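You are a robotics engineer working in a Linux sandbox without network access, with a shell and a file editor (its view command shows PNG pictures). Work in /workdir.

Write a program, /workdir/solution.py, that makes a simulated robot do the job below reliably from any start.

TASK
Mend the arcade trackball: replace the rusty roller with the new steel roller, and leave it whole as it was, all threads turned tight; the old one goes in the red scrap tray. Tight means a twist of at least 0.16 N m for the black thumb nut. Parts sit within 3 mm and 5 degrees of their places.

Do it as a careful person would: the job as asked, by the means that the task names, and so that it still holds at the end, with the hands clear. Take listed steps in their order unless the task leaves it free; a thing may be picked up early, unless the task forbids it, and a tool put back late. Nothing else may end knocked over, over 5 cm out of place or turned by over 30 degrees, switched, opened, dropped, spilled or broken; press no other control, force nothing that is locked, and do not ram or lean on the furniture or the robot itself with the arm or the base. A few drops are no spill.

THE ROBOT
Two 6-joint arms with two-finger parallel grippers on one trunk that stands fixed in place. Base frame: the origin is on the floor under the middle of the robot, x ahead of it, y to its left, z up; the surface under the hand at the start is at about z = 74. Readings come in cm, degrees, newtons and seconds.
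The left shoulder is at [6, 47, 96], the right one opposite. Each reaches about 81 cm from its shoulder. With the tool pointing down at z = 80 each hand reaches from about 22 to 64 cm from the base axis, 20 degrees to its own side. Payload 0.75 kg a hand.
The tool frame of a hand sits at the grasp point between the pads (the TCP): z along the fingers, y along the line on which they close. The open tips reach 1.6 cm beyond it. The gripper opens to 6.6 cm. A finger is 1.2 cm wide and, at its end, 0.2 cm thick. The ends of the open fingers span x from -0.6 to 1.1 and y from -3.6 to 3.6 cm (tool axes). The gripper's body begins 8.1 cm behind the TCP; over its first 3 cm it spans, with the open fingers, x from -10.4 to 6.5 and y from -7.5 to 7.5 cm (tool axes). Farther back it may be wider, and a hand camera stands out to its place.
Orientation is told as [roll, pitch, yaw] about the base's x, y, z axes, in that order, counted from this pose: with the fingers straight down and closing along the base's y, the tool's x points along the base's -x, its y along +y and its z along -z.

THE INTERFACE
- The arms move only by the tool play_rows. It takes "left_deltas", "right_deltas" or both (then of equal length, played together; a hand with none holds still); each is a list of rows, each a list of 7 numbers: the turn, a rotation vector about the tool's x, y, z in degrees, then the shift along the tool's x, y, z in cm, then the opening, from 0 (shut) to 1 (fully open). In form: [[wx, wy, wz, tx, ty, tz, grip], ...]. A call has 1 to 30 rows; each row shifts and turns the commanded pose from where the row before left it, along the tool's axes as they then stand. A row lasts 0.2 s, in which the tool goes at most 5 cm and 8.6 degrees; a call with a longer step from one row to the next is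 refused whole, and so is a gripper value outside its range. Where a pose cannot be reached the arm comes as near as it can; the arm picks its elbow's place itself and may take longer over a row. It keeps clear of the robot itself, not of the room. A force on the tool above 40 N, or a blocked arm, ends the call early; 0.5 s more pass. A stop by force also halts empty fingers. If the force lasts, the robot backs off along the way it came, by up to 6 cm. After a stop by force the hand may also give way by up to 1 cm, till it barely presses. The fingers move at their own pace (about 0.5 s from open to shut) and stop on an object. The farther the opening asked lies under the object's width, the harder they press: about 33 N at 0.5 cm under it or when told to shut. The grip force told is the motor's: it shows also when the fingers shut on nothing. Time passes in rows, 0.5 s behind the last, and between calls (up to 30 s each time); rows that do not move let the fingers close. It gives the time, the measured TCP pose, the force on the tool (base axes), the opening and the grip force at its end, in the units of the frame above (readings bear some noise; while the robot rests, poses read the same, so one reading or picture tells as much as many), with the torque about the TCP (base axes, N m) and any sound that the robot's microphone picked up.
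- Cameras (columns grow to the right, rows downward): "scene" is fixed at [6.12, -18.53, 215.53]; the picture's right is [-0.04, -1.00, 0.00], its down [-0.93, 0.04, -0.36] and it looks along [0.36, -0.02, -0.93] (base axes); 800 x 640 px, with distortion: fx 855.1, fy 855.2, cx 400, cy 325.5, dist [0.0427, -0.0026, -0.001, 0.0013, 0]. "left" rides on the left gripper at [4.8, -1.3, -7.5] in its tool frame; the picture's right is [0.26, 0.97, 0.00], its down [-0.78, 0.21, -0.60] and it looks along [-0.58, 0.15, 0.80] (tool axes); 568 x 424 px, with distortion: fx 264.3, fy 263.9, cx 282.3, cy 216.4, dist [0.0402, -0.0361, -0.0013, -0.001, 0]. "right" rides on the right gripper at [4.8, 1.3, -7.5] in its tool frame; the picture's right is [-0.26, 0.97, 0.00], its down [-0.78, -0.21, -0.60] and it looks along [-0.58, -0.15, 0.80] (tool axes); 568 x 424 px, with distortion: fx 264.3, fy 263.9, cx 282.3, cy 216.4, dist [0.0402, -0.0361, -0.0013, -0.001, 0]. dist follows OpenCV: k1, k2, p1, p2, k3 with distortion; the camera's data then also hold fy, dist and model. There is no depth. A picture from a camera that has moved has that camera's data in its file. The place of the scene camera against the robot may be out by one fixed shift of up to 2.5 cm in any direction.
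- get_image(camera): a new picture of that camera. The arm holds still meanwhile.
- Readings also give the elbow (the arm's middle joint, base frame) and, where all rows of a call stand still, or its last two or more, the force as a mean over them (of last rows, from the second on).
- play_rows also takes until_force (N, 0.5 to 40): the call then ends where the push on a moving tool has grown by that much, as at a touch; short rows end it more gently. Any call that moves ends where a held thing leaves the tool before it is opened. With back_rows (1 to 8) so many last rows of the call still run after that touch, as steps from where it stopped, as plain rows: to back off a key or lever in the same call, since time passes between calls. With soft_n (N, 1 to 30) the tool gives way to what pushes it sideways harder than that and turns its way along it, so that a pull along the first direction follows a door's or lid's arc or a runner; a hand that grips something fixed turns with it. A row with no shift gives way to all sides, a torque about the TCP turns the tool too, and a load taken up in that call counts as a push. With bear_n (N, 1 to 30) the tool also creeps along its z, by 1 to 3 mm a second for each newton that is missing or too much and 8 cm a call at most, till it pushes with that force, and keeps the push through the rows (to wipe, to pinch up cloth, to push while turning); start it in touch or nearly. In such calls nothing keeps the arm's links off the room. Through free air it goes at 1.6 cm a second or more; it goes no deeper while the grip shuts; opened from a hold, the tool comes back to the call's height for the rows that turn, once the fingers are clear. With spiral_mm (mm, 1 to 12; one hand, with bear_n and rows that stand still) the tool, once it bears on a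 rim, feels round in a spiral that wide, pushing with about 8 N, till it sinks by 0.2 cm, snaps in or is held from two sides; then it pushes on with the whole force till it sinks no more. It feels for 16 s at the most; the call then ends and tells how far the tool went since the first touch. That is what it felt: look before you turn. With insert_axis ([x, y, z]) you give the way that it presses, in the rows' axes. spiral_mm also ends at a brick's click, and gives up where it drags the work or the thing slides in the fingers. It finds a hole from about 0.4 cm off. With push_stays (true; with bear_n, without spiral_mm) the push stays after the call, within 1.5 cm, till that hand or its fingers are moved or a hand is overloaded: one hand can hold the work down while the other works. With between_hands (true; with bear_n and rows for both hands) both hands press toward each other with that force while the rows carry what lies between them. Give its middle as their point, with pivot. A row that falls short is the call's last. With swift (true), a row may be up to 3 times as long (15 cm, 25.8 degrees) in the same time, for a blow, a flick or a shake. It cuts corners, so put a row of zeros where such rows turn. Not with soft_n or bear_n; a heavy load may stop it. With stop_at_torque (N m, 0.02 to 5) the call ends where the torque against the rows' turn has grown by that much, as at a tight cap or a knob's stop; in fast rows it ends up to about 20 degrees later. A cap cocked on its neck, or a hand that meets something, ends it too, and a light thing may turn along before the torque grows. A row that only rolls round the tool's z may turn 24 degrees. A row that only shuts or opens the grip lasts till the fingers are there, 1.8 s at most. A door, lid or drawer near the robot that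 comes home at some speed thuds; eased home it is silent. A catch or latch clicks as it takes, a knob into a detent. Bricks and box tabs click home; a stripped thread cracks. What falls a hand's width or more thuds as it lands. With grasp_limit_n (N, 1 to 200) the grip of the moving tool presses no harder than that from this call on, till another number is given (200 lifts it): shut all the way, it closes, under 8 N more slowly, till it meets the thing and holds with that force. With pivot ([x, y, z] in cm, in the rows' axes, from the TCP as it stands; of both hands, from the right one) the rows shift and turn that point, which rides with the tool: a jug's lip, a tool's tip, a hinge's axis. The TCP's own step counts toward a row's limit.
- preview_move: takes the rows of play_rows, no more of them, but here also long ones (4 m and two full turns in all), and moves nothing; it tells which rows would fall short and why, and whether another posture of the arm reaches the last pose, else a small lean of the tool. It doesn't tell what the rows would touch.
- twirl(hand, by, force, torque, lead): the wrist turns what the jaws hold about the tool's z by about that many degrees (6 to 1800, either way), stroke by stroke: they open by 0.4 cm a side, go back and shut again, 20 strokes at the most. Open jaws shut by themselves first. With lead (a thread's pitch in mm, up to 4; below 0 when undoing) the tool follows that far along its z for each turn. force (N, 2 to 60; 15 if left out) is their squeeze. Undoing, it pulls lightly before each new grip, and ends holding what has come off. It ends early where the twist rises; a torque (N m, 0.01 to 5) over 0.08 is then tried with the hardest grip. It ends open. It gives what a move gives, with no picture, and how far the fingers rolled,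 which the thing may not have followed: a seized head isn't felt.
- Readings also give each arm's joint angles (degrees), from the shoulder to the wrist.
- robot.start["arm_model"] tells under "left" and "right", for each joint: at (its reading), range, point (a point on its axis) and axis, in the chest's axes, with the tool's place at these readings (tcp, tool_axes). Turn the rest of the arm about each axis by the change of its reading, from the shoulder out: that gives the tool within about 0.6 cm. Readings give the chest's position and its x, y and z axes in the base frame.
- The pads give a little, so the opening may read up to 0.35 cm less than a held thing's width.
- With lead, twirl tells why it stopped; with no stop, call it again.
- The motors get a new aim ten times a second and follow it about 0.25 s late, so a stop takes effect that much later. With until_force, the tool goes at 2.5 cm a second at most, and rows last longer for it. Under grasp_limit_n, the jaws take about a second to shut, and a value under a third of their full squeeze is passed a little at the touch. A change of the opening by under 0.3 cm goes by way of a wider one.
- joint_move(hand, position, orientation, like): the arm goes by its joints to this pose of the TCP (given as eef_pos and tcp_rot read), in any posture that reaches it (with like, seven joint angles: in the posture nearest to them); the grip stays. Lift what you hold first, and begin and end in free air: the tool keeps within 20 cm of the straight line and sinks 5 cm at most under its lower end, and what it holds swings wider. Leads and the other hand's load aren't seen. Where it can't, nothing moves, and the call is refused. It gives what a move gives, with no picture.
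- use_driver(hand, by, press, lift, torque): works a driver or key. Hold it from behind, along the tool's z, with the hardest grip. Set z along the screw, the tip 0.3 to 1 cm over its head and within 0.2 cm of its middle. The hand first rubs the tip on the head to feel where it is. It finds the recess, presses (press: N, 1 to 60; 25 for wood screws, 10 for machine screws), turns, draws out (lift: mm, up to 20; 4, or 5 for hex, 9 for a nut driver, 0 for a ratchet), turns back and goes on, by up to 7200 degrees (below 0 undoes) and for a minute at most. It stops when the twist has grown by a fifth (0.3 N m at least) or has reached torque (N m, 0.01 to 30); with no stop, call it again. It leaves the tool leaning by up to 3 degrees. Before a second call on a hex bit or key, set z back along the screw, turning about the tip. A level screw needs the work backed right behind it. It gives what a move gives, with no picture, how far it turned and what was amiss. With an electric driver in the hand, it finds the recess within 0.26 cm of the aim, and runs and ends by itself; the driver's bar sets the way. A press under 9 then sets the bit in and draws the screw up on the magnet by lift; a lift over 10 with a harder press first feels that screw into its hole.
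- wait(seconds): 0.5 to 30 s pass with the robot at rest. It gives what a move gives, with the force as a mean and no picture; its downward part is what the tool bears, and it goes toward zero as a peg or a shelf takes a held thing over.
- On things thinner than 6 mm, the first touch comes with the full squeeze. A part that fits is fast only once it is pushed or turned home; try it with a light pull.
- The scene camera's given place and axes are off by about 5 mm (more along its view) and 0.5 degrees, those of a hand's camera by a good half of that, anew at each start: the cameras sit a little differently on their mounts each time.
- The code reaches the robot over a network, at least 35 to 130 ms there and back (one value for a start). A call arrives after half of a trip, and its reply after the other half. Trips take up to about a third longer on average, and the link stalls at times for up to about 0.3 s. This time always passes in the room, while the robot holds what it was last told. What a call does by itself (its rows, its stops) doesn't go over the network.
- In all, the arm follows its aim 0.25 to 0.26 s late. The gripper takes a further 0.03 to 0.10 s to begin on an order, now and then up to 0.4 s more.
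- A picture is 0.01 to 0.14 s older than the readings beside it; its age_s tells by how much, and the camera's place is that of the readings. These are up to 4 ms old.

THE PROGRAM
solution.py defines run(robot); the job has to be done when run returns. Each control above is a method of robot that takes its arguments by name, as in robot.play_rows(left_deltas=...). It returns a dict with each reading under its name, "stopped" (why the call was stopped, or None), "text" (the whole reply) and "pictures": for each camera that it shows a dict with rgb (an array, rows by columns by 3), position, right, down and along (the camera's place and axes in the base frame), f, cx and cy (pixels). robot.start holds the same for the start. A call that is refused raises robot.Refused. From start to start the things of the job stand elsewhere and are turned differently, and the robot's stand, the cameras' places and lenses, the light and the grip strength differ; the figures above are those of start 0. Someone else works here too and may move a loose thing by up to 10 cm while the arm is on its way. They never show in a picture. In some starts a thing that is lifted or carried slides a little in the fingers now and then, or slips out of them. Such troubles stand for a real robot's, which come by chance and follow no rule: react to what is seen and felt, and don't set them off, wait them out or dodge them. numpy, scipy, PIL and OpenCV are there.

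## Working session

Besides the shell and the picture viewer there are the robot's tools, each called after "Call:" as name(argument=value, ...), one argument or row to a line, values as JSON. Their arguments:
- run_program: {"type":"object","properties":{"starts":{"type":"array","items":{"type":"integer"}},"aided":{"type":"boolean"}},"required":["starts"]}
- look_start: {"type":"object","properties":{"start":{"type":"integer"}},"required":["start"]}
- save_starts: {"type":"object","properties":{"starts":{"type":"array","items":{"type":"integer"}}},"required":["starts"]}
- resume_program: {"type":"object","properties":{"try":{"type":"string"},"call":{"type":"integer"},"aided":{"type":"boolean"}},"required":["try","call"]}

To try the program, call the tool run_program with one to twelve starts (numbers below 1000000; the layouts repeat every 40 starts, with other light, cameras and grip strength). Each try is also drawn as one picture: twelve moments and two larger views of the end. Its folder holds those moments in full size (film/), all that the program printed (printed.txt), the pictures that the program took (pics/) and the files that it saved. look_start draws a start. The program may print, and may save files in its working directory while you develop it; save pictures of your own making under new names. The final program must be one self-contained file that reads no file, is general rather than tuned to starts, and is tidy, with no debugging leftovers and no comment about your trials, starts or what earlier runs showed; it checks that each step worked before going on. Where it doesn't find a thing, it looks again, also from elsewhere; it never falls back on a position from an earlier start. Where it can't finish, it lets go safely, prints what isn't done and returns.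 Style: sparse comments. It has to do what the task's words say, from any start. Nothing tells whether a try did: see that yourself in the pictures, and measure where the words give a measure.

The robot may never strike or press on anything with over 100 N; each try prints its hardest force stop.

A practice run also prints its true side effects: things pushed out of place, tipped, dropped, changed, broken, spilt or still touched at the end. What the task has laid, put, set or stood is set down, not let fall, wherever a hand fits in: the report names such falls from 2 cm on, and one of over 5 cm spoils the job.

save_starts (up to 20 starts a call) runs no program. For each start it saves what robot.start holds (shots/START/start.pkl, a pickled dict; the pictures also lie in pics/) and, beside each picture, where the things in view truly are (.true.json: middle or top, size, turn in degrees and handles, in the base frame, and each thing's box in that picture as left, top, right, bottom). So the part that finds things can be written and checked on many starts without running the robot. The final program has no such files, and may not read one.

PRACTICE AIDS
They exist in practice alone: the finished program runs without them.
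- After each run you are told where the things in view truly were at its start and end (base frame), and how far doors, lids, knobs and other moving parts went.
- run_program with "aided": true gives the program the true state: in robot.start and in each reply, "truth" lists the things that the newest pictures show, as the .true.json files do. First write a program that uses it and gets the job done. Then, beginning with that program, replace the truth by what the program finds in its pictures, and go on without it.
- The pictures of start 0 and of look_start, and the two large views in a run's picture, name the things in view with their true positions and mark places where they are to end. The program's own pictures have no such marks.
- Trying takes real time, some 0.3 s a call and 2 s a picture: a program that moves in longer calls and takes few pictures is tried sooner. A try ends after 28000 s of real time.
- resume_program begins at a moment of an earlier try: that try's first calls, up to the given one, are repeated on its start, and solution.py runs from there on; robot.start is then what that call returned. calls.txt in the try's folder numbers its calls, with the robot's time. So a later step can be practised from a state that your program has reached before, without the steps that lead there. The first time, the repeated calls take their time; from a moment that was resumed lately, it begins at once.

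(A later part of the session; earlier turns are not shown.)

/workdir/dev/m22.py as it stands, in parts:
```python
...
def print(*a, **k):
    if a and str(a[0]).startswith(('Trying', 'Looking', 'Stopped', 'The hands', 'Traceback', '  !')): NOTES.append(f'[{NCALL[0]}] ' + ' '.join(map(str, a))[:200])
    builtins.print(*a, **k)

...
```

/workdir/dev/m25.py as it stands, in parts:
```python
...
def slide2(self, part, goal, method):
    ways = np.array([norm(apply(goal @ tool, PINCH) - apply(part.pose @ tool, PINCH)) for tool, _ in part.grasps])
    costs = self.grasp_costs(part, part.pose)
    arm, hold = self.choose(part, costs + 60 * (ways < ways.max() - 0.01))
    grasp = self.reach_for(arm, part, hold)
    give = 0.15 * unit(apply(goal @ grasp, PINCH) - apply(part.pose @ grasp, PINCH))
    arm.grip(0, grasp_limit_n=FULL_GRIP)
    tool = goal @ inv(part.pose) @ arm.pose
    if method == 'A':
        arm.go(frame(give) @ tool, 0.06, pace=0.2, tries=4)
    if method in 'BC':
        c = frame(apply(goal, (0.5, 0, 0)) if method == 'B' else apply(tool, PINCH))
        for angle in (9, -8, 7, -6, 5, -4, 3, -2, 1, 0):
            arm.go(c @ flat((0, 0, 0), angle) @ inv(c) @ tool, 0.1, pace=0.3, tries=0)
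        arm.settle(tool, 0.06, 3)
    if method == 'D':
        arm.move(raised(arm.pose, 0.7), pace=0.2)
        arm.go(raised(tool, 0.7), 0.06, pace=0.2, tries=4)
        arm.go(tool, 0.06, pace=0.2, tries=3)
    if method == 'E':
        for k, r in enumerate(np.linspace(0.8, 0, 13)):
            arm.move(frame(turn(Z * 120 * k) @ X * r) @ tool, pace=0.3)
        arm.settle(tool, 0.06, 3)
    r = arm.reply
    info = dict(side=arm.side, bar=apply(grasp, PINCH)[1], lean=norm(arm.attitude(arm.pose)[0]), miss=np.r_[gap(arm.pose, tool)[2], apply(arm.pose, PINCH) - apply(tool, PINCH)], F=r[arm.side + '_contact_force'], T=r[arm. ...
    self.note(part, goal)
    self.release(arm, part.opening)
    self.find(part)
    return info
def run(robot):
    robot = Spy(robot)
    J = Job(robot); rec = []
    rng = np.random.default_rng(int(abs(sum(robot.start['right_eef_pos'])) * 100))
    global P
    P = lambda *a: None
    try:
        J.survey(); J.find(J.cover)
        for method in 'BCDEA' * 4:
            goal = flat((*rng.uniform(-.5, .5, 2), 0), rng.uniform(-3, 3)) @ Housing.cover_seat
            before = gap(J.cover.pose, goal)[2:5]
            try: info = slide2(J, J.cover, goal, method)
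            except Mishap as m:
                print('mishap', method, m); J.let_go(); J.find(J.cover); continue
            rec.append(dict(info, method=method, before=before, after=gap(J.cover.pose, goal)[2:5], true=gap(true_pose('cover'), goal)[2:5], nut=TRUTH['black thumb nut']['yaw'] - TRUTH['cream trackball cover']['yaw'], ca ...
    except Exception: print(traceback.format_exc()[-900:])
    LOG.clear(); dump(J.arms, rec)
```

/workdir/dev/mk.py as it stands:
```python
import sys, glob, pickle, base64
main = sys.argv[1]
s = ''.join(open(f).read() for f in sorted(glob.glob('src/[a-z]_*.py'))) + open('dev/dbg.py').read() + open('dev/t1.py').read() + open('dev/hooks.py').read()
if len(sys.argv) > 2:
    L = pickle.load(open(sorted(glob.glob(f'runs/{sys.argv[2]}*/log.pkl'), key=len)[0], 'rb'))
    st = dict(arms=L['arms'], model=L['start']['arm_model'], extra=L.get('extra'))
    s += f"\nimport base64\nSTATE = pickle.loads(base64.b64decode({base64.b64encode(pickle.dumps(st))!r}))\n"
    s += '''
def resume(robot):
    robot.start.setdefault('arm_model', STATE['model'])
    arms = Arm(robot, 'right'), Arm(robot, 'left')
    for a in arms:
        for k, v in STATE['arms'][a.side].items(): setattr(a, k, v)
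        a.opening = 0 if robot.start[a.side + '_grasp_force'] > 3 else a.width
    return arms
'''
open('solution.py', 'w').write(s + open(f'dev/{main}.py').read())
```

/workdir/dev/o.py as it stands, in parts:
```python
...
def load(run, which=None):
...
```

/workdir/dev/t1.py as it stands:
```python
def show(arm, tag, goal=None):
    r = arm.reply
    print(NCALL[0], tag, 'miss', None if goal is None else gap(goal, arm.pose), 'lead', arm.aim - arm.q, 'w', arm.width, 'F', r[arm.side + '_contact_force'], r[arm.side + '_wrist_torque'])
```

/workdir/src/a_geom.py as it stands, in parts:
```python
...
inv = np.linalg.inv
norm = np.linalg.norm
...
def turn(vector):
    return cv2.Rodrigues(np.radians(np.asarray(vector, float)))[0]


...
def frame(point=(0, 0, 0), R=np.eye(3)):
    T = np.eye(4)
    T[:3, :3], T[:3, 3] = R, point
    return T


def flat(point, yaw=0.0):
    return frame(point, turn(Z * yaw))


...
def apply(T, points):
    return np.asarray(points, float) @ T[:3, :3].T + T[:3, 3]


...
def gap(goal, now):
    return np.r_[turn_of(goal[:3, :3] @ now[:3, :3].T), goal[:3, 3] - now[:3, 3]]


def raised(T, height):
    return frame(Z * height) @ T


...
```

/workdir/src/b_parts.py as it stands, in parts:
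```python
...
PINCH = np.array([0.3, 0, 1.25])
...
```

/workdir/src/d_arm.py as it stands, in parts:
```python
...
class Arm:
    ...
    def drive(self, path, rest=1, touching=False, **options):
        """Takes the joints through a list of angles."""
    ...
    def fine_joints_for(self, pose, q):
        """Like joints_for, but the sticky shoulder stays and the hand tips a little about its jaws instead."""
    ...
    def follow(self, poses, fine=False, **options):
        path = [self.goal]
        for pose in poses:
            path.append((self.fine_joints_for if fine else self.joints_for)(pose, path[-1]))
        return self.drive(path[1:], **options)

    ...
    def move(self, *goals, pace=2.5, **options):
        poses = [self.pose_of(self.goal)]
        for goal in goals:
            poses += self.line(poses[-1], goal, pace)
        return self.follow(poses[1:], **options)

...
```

```bash
cd /workdir && cat > dev/sl.py <<'E'
import pickle,glob,sys,numpy as np
np.set_printoptions(precision=2,suppress=True,linewidth=200,sign=' ',floatmode='fixed')
R=[]
for f in sorted(glob.glob(f'runs/{sys.argv[1]}*/log.pkl')):
    for r in pickle.load(open(f,'rb'))['extra']: R.append(dict(r,run=f.split('start')[1].split('/')[0]))
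for m in sorted({r['method'] for r in R}):
    S=[r for r in R if r['method']==m]
    d=np.array([np.hypot(*r['after'][1:]) for r in S])
    print('==',m,'median %.2f  <0.15: %d/%d  <0.2: %d  yaw rms %.1f'%(np.median(d),(d<.15).sum(),len(d),(d<.2).sum(),np.sqrt(np.mean([r['after'][0]**2 for r in S]))))
    if len(sys.argv)>2 and m in sys.argv[2]:
        for r in S: print(r['run'].rjust(3),r['side'][0],'%+.0f l%2.0f'%(r['bar'],r['lean']),r['before'],'->',r['after'],'miss',r['miss'],'F',np.round(r['F']).astype(int),'Tz',r['T'][2],'nut',r['nut'])
E
python3 dev/sl.py 054 ABCDE
```

```text
== A median 0.23  <0.15: 3/16  <0.2: 6  yaw rms 1.4
  0 r +4 l 4 [ 2.29 -0.03  0.10] -> [ 2.20 -0.02  0.11] miss [ 0.58 -0.14  0.13 -0.01] F [-6 -3  8] Tz 0.28 nut 1.0
  0 r +4 l 3 [ 0.72 -0.62  0.24] -> [-0.11 -0.57  0.38] miss [ 0.19 -0.56  0.36 -0.06] F [-15  -6  11] Tz -0.1 nut 0.0
  0 r -4 l 0 [-3.22 -0.97  0.55] -> [ 1.51 -0.45  0.24] miss [ 0.57 -0.29  0.27 -0.06] F [-11  -3  10] Tz 0.0 nut 0.0
  0 r -4 l 0 [-4.04 -0.01  0.08] -> [-2.60  0.15  0.03] miss [-0.42 -0.05 -0.04 -0.02] F [-10  -4   7] Tz -0.45 nut 0.0
149 r -4 l 0 [ 1.40  0.29  0.40] -> [-1.34  0.05 -0.21] miss [-0.43 -0.10 -0.24  0.01] F [ 5  3 -6] Tz -0.36 nut 0.0
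149 r -4 l 1 [ 1.49  0.13 -0.81] -> [ 1.50  0.18 -0.71] miss [-0.28  0.32 -0.65 -0.01] F [ -5 -17  13] Tz 0.32 nut 0.0
149 r -4 l 0 [ 4.88  0.18  0.86] -> [-1.06 -0.05 -0.24] miss [-0.18 -0.22 -0.27  0.03] F [ -2   0 -11] Tz -0.36 nut 0.0
149 l +4 l13 [ 3.88 -1.14 -0.38] -> [-0.50 -0.65 -0.17] miss [-0.22 -0.56 -0.10 -0.01] F [-14  10   9] Tz 0.13 nut 0.0
156 r +4 l 1 [ 1.78 -0.63 -0.16] -> [-2.14 -0.54  0.46] miss [-0.24 -0.36  0.42 -0.03] F [-11  -1  14] Tz -0.31 nut 0.0
156 r -4 l 0 [ 1.09  0.52  0.61] -> [-1.87 -0.01 -0.19] miss [-0.24 -0.18 -0.16  0.02] F [ 4  4 -8] Tz -0.37 nut 0.0
156 r -4 l 0 [-3.65 -0.27  0.28] -> [-1.50 -0.07  0.13] miss [-0.03 -0.16  0.16 -0.02] F [-11  -3   8] Tz -0.32 nut 0.0
156 r -4 l 0 [-1.87 -0.10  0.81] -> [ 0.23 -0.17 -0.28] miss [ 0.53 -0.17 -0.08  0.03] F [-2  6 -9] Tz 0.01 nut 0.0
 23 r +4 l16 [ 0.88 -0.05 -0.28] -> [-0.34 -0.11 -0.11] miss [-0.39 -0.06 -0.06 -0.01] F [-7 -6 10] Tz -0.09 nut 0.0
 23 r -4 l 1 [-2.11 -0.30 -0.10] -> [ 0.81  0.08 -0.20] miss [ 0.37  0.19 -0.13 -0.02] F [-11 -10   8] Tz -0.05 nut 0.0
 23 r +4 l19 [-1.92  0.51  0.89] -> [ 0.41 -0.24 -0.00] miss [-0.36 -0.19 -0.11  0.14] F [ 2 11 -4] Tz 0.08 nut 0.0
 23 r +4 l14 [ 2.42 -0.01 -0.17] -> [ 0.06 -0.05  0.14] miss [-0.01 -0.01  0.16 -0.04] F [-15 -11   5] Tz -0.16 nut 0.0
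== B median 0.18  <0.15: 7/16  <0.2: 10  yaw rms 1.0
  0 r +4 l 4 [-1.76  0.13  0.01] -> [ 0.28 -0.13  0.14] miss [-0.08 -0.08  0.11 -0.01] F [  0  10   3] Tz -0.08 nut 0.0
  0 r +4 l 4 [ 4.48 -0.55  0.15] -> [-0.89 -0.06 -0.07] miss [-0.21  0.10 -0.12  0.05] F [ -5  -3 -10] Tz -0.22 nut 0.0
  0 r -4 l 0 [-3.46 -0.45 -0.14] -> [ 0.47  0.01 -0.10] miss [-0.01 -0.00 -0.05 -0.01] F [ 3 -4  4] Tz 0.05 nut 0.0
  0 r -4 l 0 [ 3.64  0.35  0.50] -> [-1.13  0.17 -0.23] miss [-0.15  0.18 -0.19 -0.01] F [  2 -10   7] Tz -0.12 nut 1.0
149 r -4 l 0 [ 0.17  0.26  0.38] -> [-1.43  0.23 -0.16] miss [-0.29  0.11 -0.13  0.04] F [10 -2  5] Tz -0.34 nut 0.0
149 r +4 l16 [ 2.38 -0.46 -0.27] -> [-2.50 -0.05 -0.21] miss [-0.43  0.31 -0.26  0.03] F [-1  8 12] Tz -0.36 nut -1.0
149 r -4 l 0 [ 0.63 -0.04 -0.81] -> [-0.69 -0.05  0.17] miss [ 0.15 -0.11  0.15  0.01] F [-12  -7  -3] Tz -0.11 nut 0.0
149 r -4 l 0 [-5.11 -0.07 -0.26] -> [-0.95  0.13 -0.03] miss [-0.31  0.04  0.02  0.05] F [ 4 -8 -5] Tz -0.08 nut 0.0
156 r -4 l 0 [-0.25  0.09 -0.46] -> [-0.52  0.05  0.01] miss [-0.23  0.02  0.03  0.06] F [ -1 -11  -1] Tz 0.0 nut 0.0
156 r -4 l 1 [-4.11 -0.50  0.77] -> [-1.04  0.13 -0.19] miss [ 0.19  0.10 -0.16  0.00] F [ -6 -12   2] Tz -0.23 nut 0.0
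156 r +4 l 3 [ 1.76 -0.88 -0.55] -> [-0.61  0.13  0.01] miss [ 0.28  0.27 -0.24  0.39] F [ -6  -5 -10] Tz -0.1 nut 0.0
156 r -4 l 1 [-0.70 -0.08  0.36] -> [-0.35  0.16 -0.09] miss [-0.21  0.13 -0.10  0.01] F [ 7  1 -5] Tz -0.08 nut 0.0
 23 r -4 l 0 [-2.18 -0.26 -0.21] -> [ 0.12  0.04 -0.11] miss [-0.00  0.03 -0.05 -0.01] F [ -8 -14   1] Tz -0.01 nut 0.0
 23 r -4 l 0 [-0.22 -0.24 -0.30] -> [ 0.92 -0.08 -0.13] miss [ 0.12  0.02 -0.06 -0.02] F [-10 -14   1] Tz 0.05 nut 0.0
 23 r +4 l18 [-0.96  0.69  0.16] -> [ 0.44 -0.08 -0.31] miss [ 0.20  0.06 -0.32  0.03] F [-3  1 -7] Tz -0.02 nut 1.0
 23 r -4 l 1 [-2.07 -0.74 -0.30] -> [ 1.08 -0.21  0.20] miss [ 0.30 -0.05  0.21 -0.01] F [-6 -3 -5] Tz 0.09 nut 0.0
== C median 0.15  <0.15: 8/16  <0.2: 9  yaw rms 1.2
  0 r -4 l 0 [-0.53 -0.75  0.02] -> [ 2.61 -0.47 -0.07] miss [-0.12  0.05  0.01 -0.00] F [-7 -6 -4] Tz 0.32 nut 0.0
  0 r +4 l 5 [-5.20  0.18  0.02] -> [-0.82 -0.09  0.25] miss [ 0.09 -0.07  0.16  0.05] F [ 0 -2 -3] Tz -0.26 nut 0.0
  0 r -4 l 0 [ 5.46  0.38  0.39] -> [ 2.08 -0.12 -0.04] miss [-0.08  0.06 -0.01  0.03] F [ 7  0 -4] Tz 0.18 nut 0.0
  0 r -4 l 0 [-1.39 -0.16 -0.53] -> [-1.30 -0.07 -0.01] miss [-0.39 -0.00 -0.04  0.02] F [16  1 -4] Tz -0.23 nut 1.0
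149 r +4 l18 [-1.19  0.04 -0.56] -> [-1.77 -0.44  0.25] miss [-0.03 -0.21  0.11  0.14] F [-7 -5 -8] Tz -0.16 nut 0.0
149 l +4 l19 [-6.04  0.73 -0.25] -> [-0.10  0.06 -0.07] miss [ 0.06  0.01 -0.03 -0.00] F [-2  8 -2] Tz -0.06 nut 0.0
149 l +4 l13 [-0.11  0.20 -0.18] -> [ 0.09  0.02  0.04] miss [ 0.52  0.01  0.04  0.02] F [-10  15  -3] Tz 0.03 nut 0.0
149 r -4 l 0 [-1.04 -0.14 -0.65] -> [-0.18 -0.10  0.00] miss [-0.11 -0.01  0.03  0.03] F [ 7 -1 -5] Tz -0.05 nut 0.0
156 r +4 l 5 [ 2.55 -0.18  0.54] -> [-0.84 -0.07  0.04] miss [-0.33 -0.03 -0.01  0.05] F [-13 -19   3] Tz -0.28 nut 0.0
156 r -4 l 0 [ 0.65  0.05 -0.24] -> [-0.80 -0.06 -0.01] miss [ 0.08 -0.06  0.03 -0.03] F [-6 -9  8] Tz -0.19 nut 0.0
156 r +4 l 7 [-2.19  0.72  0.40] -> [ 1.03  0.21 -0.05] miss [-0.12  0.02 -0.06  0.03] F [ 3 -1 -4] Tz 0.13 nut 0.0
156 r +4 l 4 [-3.32  0.66 -0.03] -> [ 0.65  0.17  0.03] miss [-0.02 -0.04  0.06 -0.00] F [ -8 -12   6] Tz 0.01 nut 0.0
 23 r -4 l 1 [ 1.40  0.00  0.13] -> [ 0.13 -0.03 -0.45] miss [ 0.66  0.00 -0.04  0.02] F [-5  6 -9] Tz 0.07 nut 0.0
 23 r +4 l18 [-0.84  0.49  0.82] -> [-0.52  0.01  0.00] miss [ 0.20  0.04 -0.02  0.01] F [ -7 -12  -8] Tz -0.2 nut 0.0
 23 r -4 l 0 [-1.53 -0.44 -0.29] -> [-1.21 -0.40  0.09] miss [ 0.26 -0.24  0.27 -0.01] F [-3  6 11] Tz -0.32 nut 0.0
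 23 r -4 l 0 [ 6.09  0.47  0.34] -> [ 1.58 -0.32 -0.00] miss [ 0.22 -0.03  0.09 -0.02] F [-16  -3  12] Tz 0.4 nut 0.0
== D median 0.35  <0.15: 3/15  <0.2: 3  yaw rms 0.7
  0 r -4 l 1 [ 5.16  0.01 -0.19] -> [ 1.37  0.24 -0.43] miss [ 0.12  0.29 -0.35  0.14] F [ 4 -4  0] Tz 0.15 nut 0.0
  0 r -4 l 1 [ 2.66  0.29  0.23] -> [ 0.50  0.24 -0.39] miss [-0.12  0.31 -0.31  0.19] F [ 6 -4 -2] Tz 0.12 nut 0.0
  0 r -4 l 0 [-0.45 -0.50 -0.61] -> [ 0.06  0.13 -0.29] miss [-0.22  0.12 -0.22  0.09] F [ 5 -2 -3] Tz 0.08 nut 0.0
  0 r +4 l 4 [-4.08  0.05  0.53] -> [ 0.33 -0.02  0.39] miss [-0.21 -0.04  0.27  0.14] F [-5  3 -1] Tz -0.01 nut 0.0
149 l +4 l14 [ 0.53 -0.83 -0.22] -> [-0.95  0.04  0.12] miss [ 0.22  0.15  0.14  0.14] F [  0   0 -12] Tz -0.12 nut 0.0
149 r -4 l 1 [-1.75 -0.30 -0.76] -> [ 0.18  0.12 -0.22] miss [-0.41  0.09 -0.14  0.15] F [ 2 -4 -6] Tz 0.03 nut 0.0
149 l +4 l14 [-4.48  0.30  0.62] -> [-0.80 -0.02  0.08] miss [-0.27  0.05  0.07  0.18] F [  1   0 -12] Tz 0.0 nut 0.0
149 r -4 l 1 [ 4.36  0.47 -0.23] -> [ 1.01  0.17 -0.33] miss [-0.27  0.24 -0.29  0.15] F [ -2 -10  -2] Tz 0.15 nut 0.0
156 r +4 l 5 [-4.66  0.51 -0.38] -> [-0.58 -0.34  0.67] miss [ 0.08 -0.25  0.45  0.29] F [ 2 12 -4] Tz -0.09 nut 0.0
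156 r -4 l 0 [-1.72 -0.22 -0.34] -> [ 0.67  0.11 -0.33] miss [-0.26  0.16 -0.30  0.04] F [-1 -8  4] Tz 0.1 nut 0.0
156 r -4 l 1 [ 0.20 -0.05  0.34] -> [ 0.58  0.27 -0.47] miss [-0.32  0.32 -0.40  0.13] F [ 6 -5 -4] Tz 0.15 nut 0.0
156 r -4 l 2 [ 2.54  0.28  0.17] -> [ 0.80  0.20 -0.36] miss [-0.36  0.26 -0.23  0.18] F [ 2 -4 -5] Tz 0.12 nut 1.0
 23 r -4 l 1 [ 1.03  0.22 -0.81] -> [ 0.02  0.17 -0.23] miss [ 0.08  0.17 -0.12  0.14] F [13  2 -6] Tz -0.01 nut 0.0
 23 r -4 l 1 [-1.77 -0.33 -0.91] -> [ 0.00  0.11 -0.21] miss [ 0.04  0.10 -0.09  0.18] F [14  3 -6] Tz -0.07 nut 0.0
 23 r +4 l14 [ 0.90 -0.49 -0.38] -> [-0.16 -0.00  0.09] miss [-0.03  0.01 -0.02  0.28] F [ -2  -2 -12] Tz -0.07 nut 0.0
== E median 0.18  <0.15: 7/16  <0.2: 8  yaw rms 1.1
  0 r +4 l 4 [-1.42  0.42 -0.37] -> [-0.32 -0.11  0.25] miss [ 0.03 -0.12  0.16  0.06] F [-1 10 -5] Tz -0.13 nut 0.0
  0 r +4 l 4 [-0.67  0.32 -0.14] -> [-0.11 -0.02 -0.01] miss [-0.38  0.01 -0.05 -0.01] F [  0  12   8] Tz -0.08 nut 0.0
  0 r -4 l 0 [ 1.76  0.55 -0.17] -> [-1.84 -0.26  0.70] miss [ 0.50 -0.28  0.63 -0.00] F [ -1 -15   7] Tz -0.23 nut 1.0
  0 r +4 l 4 [ 2.73 -0.27  0.05] -> [ 0.50  0.01 -0.20] miss [-0.00  0.02 -0.16 -0.03] F [-3  2  7] Tz -0.05 nut 0.0
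149 l +4 l14 [-5.00  0.16  0.68] -> [ 0.79  0.08 -0.01] miss [-0.05  0.08 -0.00 -0.01] F [-10  19  12] Tz 0.13 nut 0.0
149 l +4 l16 [ 3.96 -0.12  0.50] -> [ 1.01 -0.31 -0.36] miss [ 0.01 -0.37 -0.31  0.00] F [-1  1 -6] Tz 0.33 nut 0.0
149 r -4 l 1 [-0.82 -0.67 -0.36] -> [ 0.11 -0.05  0.11] miss [-0.11 -0.04  0.11  0.05] F [ 3  0 -6] Tz -0.19 nut 0.0
149 l +4 l16 [-3.02  0.30 -0.13] -> [ 2.03 -0.23 -0.30] miss [-0.33 -0.37 -0.25 -0.01] F [-6  6  8] Tz 0.37 nut 0.0
156 r -4 l 0 [-0.49 -0.55  1.45] -> [-1.47 -0.20  0.14] miss [ 0.10 -0.29  0.14  0.03] F [ 3  5 -4] Tz -0.26 nut 0.0
156 r +4 l 5 [-1.71  0.54 -0.80] -> [ 1.48  0.07  0.26] miss [-0.32 -0.06  0.23  0.03] F [ 3  5 -7] Tz 0.17 nut 0.0
156 r -4 l 0 [ 2.89  0.43 -1.09] -> [-1.45  0.02 -0.02] miss [-0.01 -0.04  0.10 -0.01] F [-8  1  4] Tz -0.21 nut 0.0
156 r +4 l 2 [ 1.72 -0.62 -1.16] -> [-1.16 -0.15  0.06] miss [-0.06 -0.02  0.05  0.02] F [ 9 12 -2] Tz -0.24 nut 1.0
 23 r -4 l 1 [-0.06  0.03 -0.00] -> [-0.20  0.05 -0.07] miss [-0.23  0.07 -0.02  0.08] F [10 -4 -2] Tz -0.12 nut 0.0
 23 r -4 l 0 [ 4.63  0.24  0.33] -> [-1.16  0.03 -0.05] miss [-0.13 -0.05 -0.01  0.02] F [ 4 -3  9] Tz -0.29 nut 0.0
 23 r -4 l 1 [-0.61 -0.10  0.46] -> [-0.44 -0.10  0.52] miss [-0.08 -0.12  0.55  0.02] F [ 12   8   1] Tz -0.13 nut 1.0
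 23 r -4 l 0 [-2.82 -0.37  0.38] -> [ 0.17  0.01 -0.14] miss [-0.46  0.09 -0.09 -0.01] F [ 2 -8 11] Tz 0.08 nut 0.0
```

```bash
cd /workdir && python3 - <<'E'
s=open('dev/m25.py').read()
i=s.index("    if method == 'A':"); j=s.index("    r = arm.reply")
s=s[:i]+'''    def creep(tries, within=0.05, gain=0.7):
        for _ in range(tries):
            if norm((apply(tool, PINCH) - apply(arm.pose, PINCH))[:2]) < within: break
            q = arm.q + gain * (arm.fine_joints_for(raised(tool, (apply(arm.pose, PINCH) - apply(tool, PINCH))[2]), arm.q) - arm.q)
            arm.drive([q + [0, 0, 0, 0, 0, 1.5], q])
    def rocked(angle): return goal @ flat((0, 0, 0), angle) @ inv(goal) @ tool
    if method == 'F':
        for angle in (8, -7, 6, -5, 4, -3, 1.5, 0): arm.move(rocked(angle), pace=0.3)
        creep(8)
    if method == 'G':
        arm.move(tool, pace=0.2)
        creep(14)
    if method == 'H':
        arm.move(tool, pace=0.2)
        for angle in (6, -6, 5, -5, 4, -3, 1.5, 0):
            a = arm.pose; d = gap(rocked(angle), a)
            arm.follow([frame(a[:3, 3] + d[3:] * k, turn(d[:3] * k) @ a[:3, :3]) for k in (1 / 3, 2 / 3, 1)], fine=True)
        creep(8)
    if method == 'I':
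        for angle in (5, -5, 4, -4, 3, -3, 2, -2, 1, 0): arm.move(rocked(angle), pace=0.3)
        creep(8, gain=1)
'''+s[j:]
s=s.replace("'BCDEA' * 4","'FGHI' * 4")
open('dev/m26.py','w').write(s)
E
python3 dev/mk.py m26
```

```text
(no output)
```

Call:
run_program(
  starts=[149,156,0,23],
  aided=true,
)

```text
start 149: the program ran to its end; ended at 1290 s after 793 calls; force stops 0; side effects: none; picture: runs/055_start149/film.png
truly, at the start (base frame, cm): new steel roller middle [42.1, -30.3, 75.7], turned -177.0 degrees; large yellow ball middle [46.0, -4.0, 79.6], turned -90.0 degrees; cream trackball cover middle [46.8, -4.0, 80.7], turned -90.0 degrees; black thumb nut middle [51.6, -4.0, 82.0], turned -90.0 degrees; red scrap tray top [47.5, 27.0, 75.2], turned -90.0 degrees; arcade trackball housing middle [46.9, -4.0, 78.3], turned -90.0 degrees; blue work board middle [53.5, -4.0, 75.4], turned -90.0 degrees; red scrap tray middle [47.5, 27.0, 76.0], turned -90.0 degrees
truly, at the end (base frame, cm): new steel roller middle [42.1, -30.3, 75.7], turned -177.0 degrees; large yellow ball middle [46.0, -4.3, 79.6], turned -68.0 degrees; cream trackball cover middle [46.8, -4.3, 80.7], turned -89.0 degrees; black thumb nut middle [51.6, -4.2, 82.0], turned -89.0 degrees; red scrap tray top [47.5, 27.0, 75.2], turned -90.0 degrees; arcade trackball housing middle [46.8, -4.3, 78.3], turned -89.0 degrees; blue work board middle [53.6, -4.0, 75.4], turned -90.0 degrees; red scrap tray middle [47.5, 27.0, 76.0], turned -90.0 degrees; keypad leaflet middle [83.9, 1.0, 87.3], turned -90.0 degrees

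start 156: the program ran to its end; ended at 1061 s after 748 calls; force stops 0; side effects: none; picture: runs/055_start156/film.png
truly, at the start (base frame, cm): new steel roller middle [57.4, -2.7, 75.7], turned -108.0 degrees; large yellow ball middle [46.0, -9.0, 79.6], turned -90.0 degrees; cream trackball cover middle [46.8, -9.0, 80.7], turned -90.0 degrees; black thumb nut middle [51.6, -9.0, 82.0], turned -90.0 degrees; red scrap tray top [47.5, 22.0, 75.2], turned -90.0 degrees; red scrap tray middle [47.5, 22.0, 76.0], turned -90.0 degrees; arcade trackball housing middle [46.9, -9.0, 78.3], turned -90.0 degrees; blue work board middle [53.5, -9.0, 75.4], turned -90.0 degrees; red trackball ball middle [46.3, 46.4, 76.4], turned -27.0 degrees
truly, at the end (base frame, cm): new steel roller middle [57.4, -2.6, 75.7], turned -108.0 degrees; large yellow ball middle [46.0, -9.1, 79.6], turned -84.0 degrees; cream trackball cover middle [46.9, -9.2, 80.7], turned -91.0 degrees; black thumb nut middle [51.7, -9.3, 82.0], turned -91.0 degrees; red scrap tray top [47.5, 22.0, 75.2], turned -90.0 degrees; arcade trackball housing middle [46.9, -9.2, 78.3], turned -91.0 degrees; blue work board middle [53.6, -9.0, 75.4], turned -90.0 degrees; red scrap tray middle [47.5, 22.0, 76.0], turned -90.0 degrees; red trackball ball middle [46.3, 46.4, 76.4], turned -27.0 degrees; small white dish middle [46.3, 46.4, 75.0], turned -27.0 degrees; keypad leaflet middle [83.9, -4.0, 87.3], turned -90.0 degrees

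start 0: the program ran to its end; ended at 1069 s after 763 calls; force stops 0; side effects: none; picture: runs/055_start0/film.png
truly, at the start (base frame, cm): new steel roller middle [52.2, -38.3, 75.7], turned -55.0 degrees; large yellow ball middle [51.0, -14.0, 79.6], turned -90.0 degrees; cream trackball cover middle [51.9, -14.0, 80.7], turned -90.0 degrees; black thumb nut middle [56.6, -14.0, 82.0], turned -90.0 degrees; red scrap tray top [52.5, 17.0, 75.2], turned -90.0 degrees; red scrap tray middle [52.5, 17.0, 76.0], turned -90.0 degrees; arcade trackball housing middle [51.9, -14.0, 78.3], turned -90.0 degrees; blue work board middle [58.5, -14.0, 75.4], turned -90.0 degrees
truly, at the end (base frame, cm): new steel roller middle [52.3, -38.3, 75.7], turned -55.0 degrees; large yellow ball middle [50.5, -13.8, 79.6], turned -80.0 degrees; cream trackball cover middle [51.4, -13.8, 80.7], turned -95.0 degrees; black thumb nut middle [56.1, -14.2, 82.0], turned -95.0 degrees; red scrap tray top [52.6, 17.1, 75.2], turned -90.0 degrees; arcade trackball housing middle [51.4, -13.9, 78.3], turned -95.0 degrees; blue work board middle [58.6, -13.9, 75.4], turned -90.0 degrees; red scrap tray middle [52.6, 17.1, 76.0], turned -90.0 degrees; red trackball ball middle [50.3, 36.7, 76.4], turned 26.0 degrees; small white dish middle [50.3, 36.7, 75.0], turned 26.0 degrees; keypad leaflet middle [88.9, -9.0, 87.3], turned -90.0 degrees

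start 23: the program ran to its end; ended at 1069 s after 766 calls; force stops 0; side effects: none; picture: runs/055_start23/film.png
truly, at the start (base frame, cm): new steel roller middle [52.4, -33.1, 75.7], turned -77.0 degrees; large yellow ball middle [51.0, -9.0, 79.6], turned -90.0 degrees; cream trackball cover middle [51.9, -9.0, 80.7], turned -90.0 degrees; black thumb nut middle [56.6, -9.0, 82.0], turned -90.0 degrees; red scrap tray top [52.5, 22.0, 75.2], turned -90.0 degrees; arcade trackball housing middle [51.9, -9.0, 78.3], turned -90.0 degrees; red scrap tray middle [52.5, 22.0, 76.0], turned -90.0 degrees; blue work board middle [58.5, -9.0, 75.4], turned -90.0 degrees
truly, at the end (base frame, cm): new steel roller middle [52.5, -33.1, 75.7], turned -77.0 degrees; large yellow ball middle [50.9, -9.0, 79.6], turned -73.0 degrees; cream trackball cover middle [51.8, -9.0, 80.7], turned -87.0 degrees; black thumb nut middle [56.5, -8.7, 82.0], turned -87.0 degrees; red scrap tray top [52.5, 22.1, 75.2], turned -90.0 degrees; arcade trackball housing middle [51.8, -9.0, 78.3], turned -87.0 degrees; blue work board middle [58.6, -8.9, 75.4], turned -90.0 degrees; red scrap tray middle [52.5, 22.1, 76.0], turned -90.0 degrees; keypad leaflet middle [88.9, -4.0, 87.3], turned -90.0 degrees
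```

```bash
cd /workdir && python3 dev/sl.py 055 FGHI
```

```text
== F median 0.10  <0.15: 10/16  <0.2: 12  yaw rms 2.0
  0 r +4 l 5 [-1.73  0.13 -0.01] -> [-0.78  0.17  0.03] miss [-0.16  0.28 -0.08  0.20] F [ 6  9 -4] Tz -0.22 nut 0.0
  0 r -4 l 0 [ 2.99  0.02 -0.08] -> [ 0.97 -0.01 -0.08] miss [ 0.02  0.10 -0.01 -0.06] F [-6 -8  9] Tz 0.17 nut 0.0
  0 r +4 l 5 [-1.91  0.12  0.21] -> [-0.30 -0.05 -0.06] miss [ 0.05  0.02 -0.05  0.03] F [-2  4 -6] Tz -0.15 nut 0.0
  0 r -4 l 1 [-3.02 -0.38 -0.69] -> [ 0.03 -0.02  0.10] miss [ 0.04 -0.05  0.22  0.15] F [ 7  0 -6] Tz -0.14 nut 0.0
149 r -4 l 1 [ 0.18  0.27  0.40] -> [-2.48  0.31 -0.11] miss [-0.09  0.13 -0.06  0.06] F [ 4 -6 -4] Tz -0.26 nut 0.0
149 r -4 l 0 [ 0.44  0.14  0.29] -> [-2.09  0.22 -0.10] miss [-0.34  0.15 -0.12 -0.01] F [  3 -10   8] Tz -0.33 nut 0.0
149 l +4 l16 [ 4.82 -0.16  0.66] -> [ 1.47  0.17  0.03] miss [ 0.06  0.09  0.09  0.04] F [ 4 11 -1] Tz 0.28 nut 0.0
149 l +4 l13 [-5.75  0.39  0.55] -> [ 0.37  0.09  0.02] miss [ 0.45 -0.01 -0.01  0.04] F [ 3 -4  3] Tz 0.17 nut 0.0
156 r -4 l 0 [-0.20  0.09 -0.46] -> [-0.58  0.05  0.05] miss [-0.12  0.08  0.03  0.00] F [  0 -15   4] Tz -0.01 nut 0.0
156 r +4 l 2 [ 2.37 -0.35 -0.46] -> [-6.23 -0.19 -0.19] miss [ 0.15 -0.02  0.00 -0.02] F [-8 10  5] Tz -0.45 nut 0.0
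156 r +4 l 4 [-2.76  0.33 -0.36] -> [ 0.73 -0.05  0.08] miss [ 0.16 -0.03 -0.07  0.17] F [ 5  6 -6] Tz 0.05 nut 0.0
156 r -4 l 0 [ 0.06 -0.17  0.38] -> [-0.90  0.05 -0.03] miss [ 0.30  0.01 -0.02 -0.00] F [-4  0 -6] Tz -0.23 nut 1.0
 23 r -4 l 0 [-2.20 -0.26 -0.23] -> [-0.01  0.03 -0.09] miss [-0.10  0.05 -0.05  0.00] F [  3 -10   8] Tz 0.09 nut 0.0
 23 r +4 l19 [ 0.17 -0.19 -0.21] -> [-2.60 -0.23  0.11] miss [ 0.09 -0.00  0.01  0.07] F [ 0 15 -2] Tz -0.46 nut 0.0
 23 r -4 l 0 [ 3.82  0.06  0.73] -> [-1.02  0.07  0.02] miss [-0.02  0.04 -0.01  0.10] F [ 9 -3 -4] Tz -0.09 nut 0.0
 23 r +4 l14 [ 4.52 -0.36 -0.64] -> [ 1.75  0.12 -0.08] miss [ 0.25  0.13 -0.19  0.03] F [10 -1  6] Tz 0.02 nut 0.0
== G median 0.16  <0.15: 7/16  <0.2: 10  yaw rms 1.6
  0 r -4 l 1 [-1.59 -0.45 -0.09] -> [ 1.35  0.01 -0.14] miss [-0.09  0.18 -0.06 -0.03] F [-4 -8 12] Tz 0.23 nut 0.0
  0 r +4 l 5 [ 3.26 -0.54 -0.04] -> [-1.69  0.35 -0.43] miss [-0.47  0.55 -0.46  0.03] F [ 11  12   4] Tz -0.3 nut 0.0
  0 r +4 l 4 [ 0.54 -0.65  0.18] -> [-2.75  0.49 -0.71] miss [-0.71  0.69 -0.78 -0.04] F [-5 12  4] Tz -0.38 nut 1.0
  0 r -4 l 0 [ 1.73  0.40  0.23] -> [-0.68  0.16 -0.06] miss [ 0.15  0.09 -0.00  0.05] F [ 6  0 -6] Tz -0.19 nut 0.0
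149 l +4 l18 [-2.23  0.12 -0.51] -> [ 1.30  0.16 -0.02] miss [ 0.83 -0.01  0.02  0.04] F [ 11 -16  -6] Tz 0.2 nut 0.0
149 r +4 l18 [ 1.63 -0.29 -0.17] -> [-1.87 -0.21  0.28] miss [ 0.36 -0.15  0.23 -0.01] F [-10   5   8] Tz -0.42 nut 0.0
149 r -4 l 1 [ 1.95  0.61 -0.42] -> [ 1.56 -0.05 -0.12] miss [-0.03 -0.01 -0.01  0.23] F [-4  2 -9] Tz 0.26 nut 1.0
149 l +4 l16 [ 0.35 -0.56 -0.43] -> [-0.63  0.05  0.32] miss [ 0.33  0.16  0.17  0.06] F [-5  0 -6] Tz -0.31 nut 0.0
156 r +4 l 4 [ 2.48 -0.18  0.58] -> [-0.32  0.02 -0.00] miss [ 0.07 -0.01 -0.04  0.04] F [-2 -1 -8] Tz -0.08 nut 0.0
156 r -4 l 0 [-8.20 -0.15  0.11] -> [-3.71  0.22  0.04] miss [-0.07  0.01  0.05 -0.04] F [-12  -7   6] Tz -0.37 nut 0.0
156 r -4 l 0 [ 0.34  0.39  0.43] -> [-1.57  0.14  0.04] miss [-0.44  0.03  0.02  0.02] F [13 11 -3] Tz -0.24 nut 0.0
156 r -4 l 1 [ 1.41  0.22 -0.64] -> [-1.51 -0.43  0.86] miss [ 0.33 -0.56  0.86  0.01] F [ 2  4  2] Tz -0.39 nut 0.0
 23 r -4 l 0 [ 1.28 -0.00  0.15] -> [ 0.83  0.01 -0.10] miss [-0.05  0.05 -0.07  0.02] F [ 3  2 -7] Tz 0.1 nut 0.0
 23 r -4 l 1 [-2.48 -0.36 -0.07] -> [ 1.03  0.16 -0.06] miss [-0.14  0.21 -0.03  0.01] F [ 1 -8  0] Tz 0.12 nut 0.0
 23 r -4 l 0 [-1.97 -0.26 -0.03] -> [ 0.68  0.09 -0.07] miss [-0.08  0.10 -0.04 -0.03] F [-6 -8 -2] Tz 0.03 nut 0.0
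 23 r -4 l 1 [ 1.93  0.21  0.22] -> [-0.41  0.08 -0.02] miss [-0.38 -0.04  0.01  0.06] F [ 4  0 -8] Tz -0.14 nut 1.0
== H median 0.12  <0.15: 10/16  <0.2: 14  yaw rms 0.8
  0 r -4 l 1 [ 3.90  0.49 -0.26] -> [ 0.27  0.11 -0.04] miss [ 0.54 -0.01  0.04  0.03] F [-6 -1 -8] Tz -0.13 nut 0.0
  0 r +4 l 7 [-6.00  0.59 -0.34] -> [-0.51 -0.07  0.13] miss [ 0.09 -0.07  0.06  0.12] F [-8 -2 -6] Tz -0.14 nut 0.0
  0 r +4 l 4 [-6.10  0.61 -1.23] -> [ 0.62 -0.00  0.13] miss [ 0.19 -0.12  0.13  0.03] F [-7 -9 -4] Tz -0.03 nut 0.0
  0 r -4 l 0 [-2.06 -0.56 -0.20] -> [ 1.21 -0.17 -0.10] miss [-0.01 -0.01 -0.04 -0.05] F [-12 -14   2] Tz 0.08 nut 0.0
149 l +4 l17 [ 3.61 -0.23 -0.49] -> [ 1.42 -0.05  0.08] miss [ 0.14 -0.12 -0.05  0.32] F [ -5   6 -10] Tz 0.19 nut 0.0
149 l +4 l16 [-5.40  0.57  0.24] -> [ 0.10 -0.02  0.00] miss [-0.09 -0.10 -0.08  0.21] F [ 2 -2 -6] Tz 0.11 nut 0.0
149 l +4 l18 [ 0.70 -0.27 -0.21] -> [ 0.17  0.08 -0.01] miss [ 0.20  0.03 -0.01  0.10] F [-6  8 -9] Tz 0.09 nut 0.0
149 r -4 l 1 [ 4.15  0.29  1.06] -> [-0.00  0.10 -0.04] miss [-0.18  0.11  0.02  0.14] F [ 6 -4 -3] Tz 0.0 nut 0.0
156 r +4 l 5 [-4.14  0.60 -0.42] -> [ 0.09 -0.04  0.12] miss [ 0.40 -0.08  0.03  0.16] F [ 1  6 -5] Tz -0.08 nut 0.0
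156 r +4 l 5 [-2.02  0.14 -0.01] -> [-0.09 -0.01  0.12] miss [-0.23 -0.02 -0.04  0.22] F [ 5  7 -3] Tz -0.09 nut 0.0
156 r +4 l 2 [ 2.06 -0.73 -0.33] -> [-2.07 -0.07 -0.35] miss [-0.65  0.30 -0.39 -0.02] F [-19 -14   9] Tz -0.41 nut 0.0
156 r -4 l 1 [-3.71 -0.72  1.16] -> [ 0.29 -0.12 -0.21] miss [-0.07  0.11 -0.12 -0.06] F [ 3  7  7] Tz 0.17 nut 0.0
 23 r -4 l 0 [ 1.73  0.26 -0.46] -> [ 0.90  0.01 -0.10] miss [-0.11  0.06 -0.10  0.07] F [-5 -1 -9] Tz 0.08 nut 0.0
 23 r +4 l19 [-0.74  0.72  0.89] -> [-0.11 -0.04  0.17] miss [ 0.23 -0.08  0.12  0.07] F [ 0  3 -6] Tz -0.21 nut 0.0
 23 r +4 l19 [-1.08  0.70  0.29] -> [ 0.11 -0.09  0.14] miss [ 0.20 -0.11  0.07  0.17] F [-1  3 -5] Tz -0.1 nut 0.0
 23 r +4 l18 [-1.90  0.69  0.35] -> [-0.11 -0.05  0.11] miss [ 0.08 -0.11  0.03  0.16] F [ 3  5 -4] Tz -0.03 nut 0.0
== I median 0.12  <0.15: 12/16  <0.2: 15  yaw rms 1.0
  0 r +4 l 6 [-2.52  0.29  0.02] -> [ 0.37 -0.06  0.07] miss [ 0.04 -0.02  0.05  0.01] F [-6  3  2] Tz 0.02 nut 0.0
  0 r -4 l 0 [ 2.98  0.30  0.11] -> [-0.74  0.04 -0.03] miss [-0.13  0.04 -0.03  0.00] F [ 4 -9  2] Tz -0.12 nut 0.0
  0 r -4 l 0 [ 5.61  0.36  0.63] -> [-0.48  0.00 -0.12] miss [-0.15  0.12 -0.13 -0.01] F [  3 -15  10] Tz 0.05 nut 0.0
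  0 r -4 l 0 [ 3.35  0.62  0.16] -> [-2.45 -0.04  0.13] miss [-0.40 -0.06  0.00  0.03] F [  5 -12   3] Tz -0.29 nut 0.0
149 l +4 l15 [-2.64  0.06  0.63] -> [-0.17 -0.07 -0.12] miss [-0.41 -0.06 -0.16  0.09] F [-2  0 -5] Tz 0.01 nut 0.0
149 r -4 l 1 [-1.54 -0.39 -0.69] -> [ 1.04  0.07 -0.06] miss [ 0.24  0.16 -0.03  0.01] F [-8 -1 -5] Tz 0.2 nut 0.0
149 r -4 l 0 [ 0.76  0.32 -0.36] -> [-1.18  0.11 -0.03] miss [ 0.06 -0.03  0.01 -0.01] F [10 -1  0] Tz -0.29 nut 0.0
149 l +4 l18 [-4.05  0.07 -0.05] -> [-0.90 -0.05  0.08] miss [ 0.30 -0.00  0.05  0.04] F [-4 14  1] Tz -0.27 nut 0.0
156 r -4 l 0 [ 0.18 -0.25  0.90] -> [-0.89  0.09 -0.15] miss [-0.01  0.12 -0.13 -0.02] F [ 6 -1  6] Tz -0.19 nut 0.0
156 r -4 l 1 [-1.01 -0.16 -0.21] -> [-0.38 -0.09  0.11] miss [ 0.26 -0.09  0.15  0.06] F [ 1  0 -8] Tz -0.18 nut 0.0
156 r +4 l 6 [-3.65  0.52  0.03] -> [ 0.89  0.09 -0.01] miss [ 0.03  0.04  0.01  0.03] F [ 5  5 -7] Tz 0.1 nut 1.0
156 r +4 l 3 [ 1.09 -0.13  0.01] -> [-0.85 -0.14  0.13] miss [-0.05 -0.00 -0.02  0.17] F [ 6 16 -1] Tz -0.16 nut 0.0
 23 r +4 l16 [ 0.82 -0.14  0.13] -> [-0.91 -0.10 -0.01] miss [-0.18 -0.02 -0.01 -0.04] F [-8  6 10] Tz -0.21 nut 0.0
 23 r -4 l 1 [-1.37 -0.38 -0.74] -> [-0.80 -0.06  0.19] miss [ 0.13 -0.12  0.18  0.02] F [ 4  8 -2] Tz -0.25 nut 0.0
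 23 r -4 l 0 [-1.86 -0.44  0.15] -> [ 1.50 -0.12 -0.01] miss [-0.03  0.01  0.03  0.00] F [-6 -3  4] Tz 0.18 nut 1.0
 23 r -4 l 0 [-2.58 -0.55 -0.18] -> [ 0.14 -0.30  0.11] miss [ 0.01 -0.21  0.15  0.09] F [ 4  4 -6] Tz -0.14 nut 0.0
```

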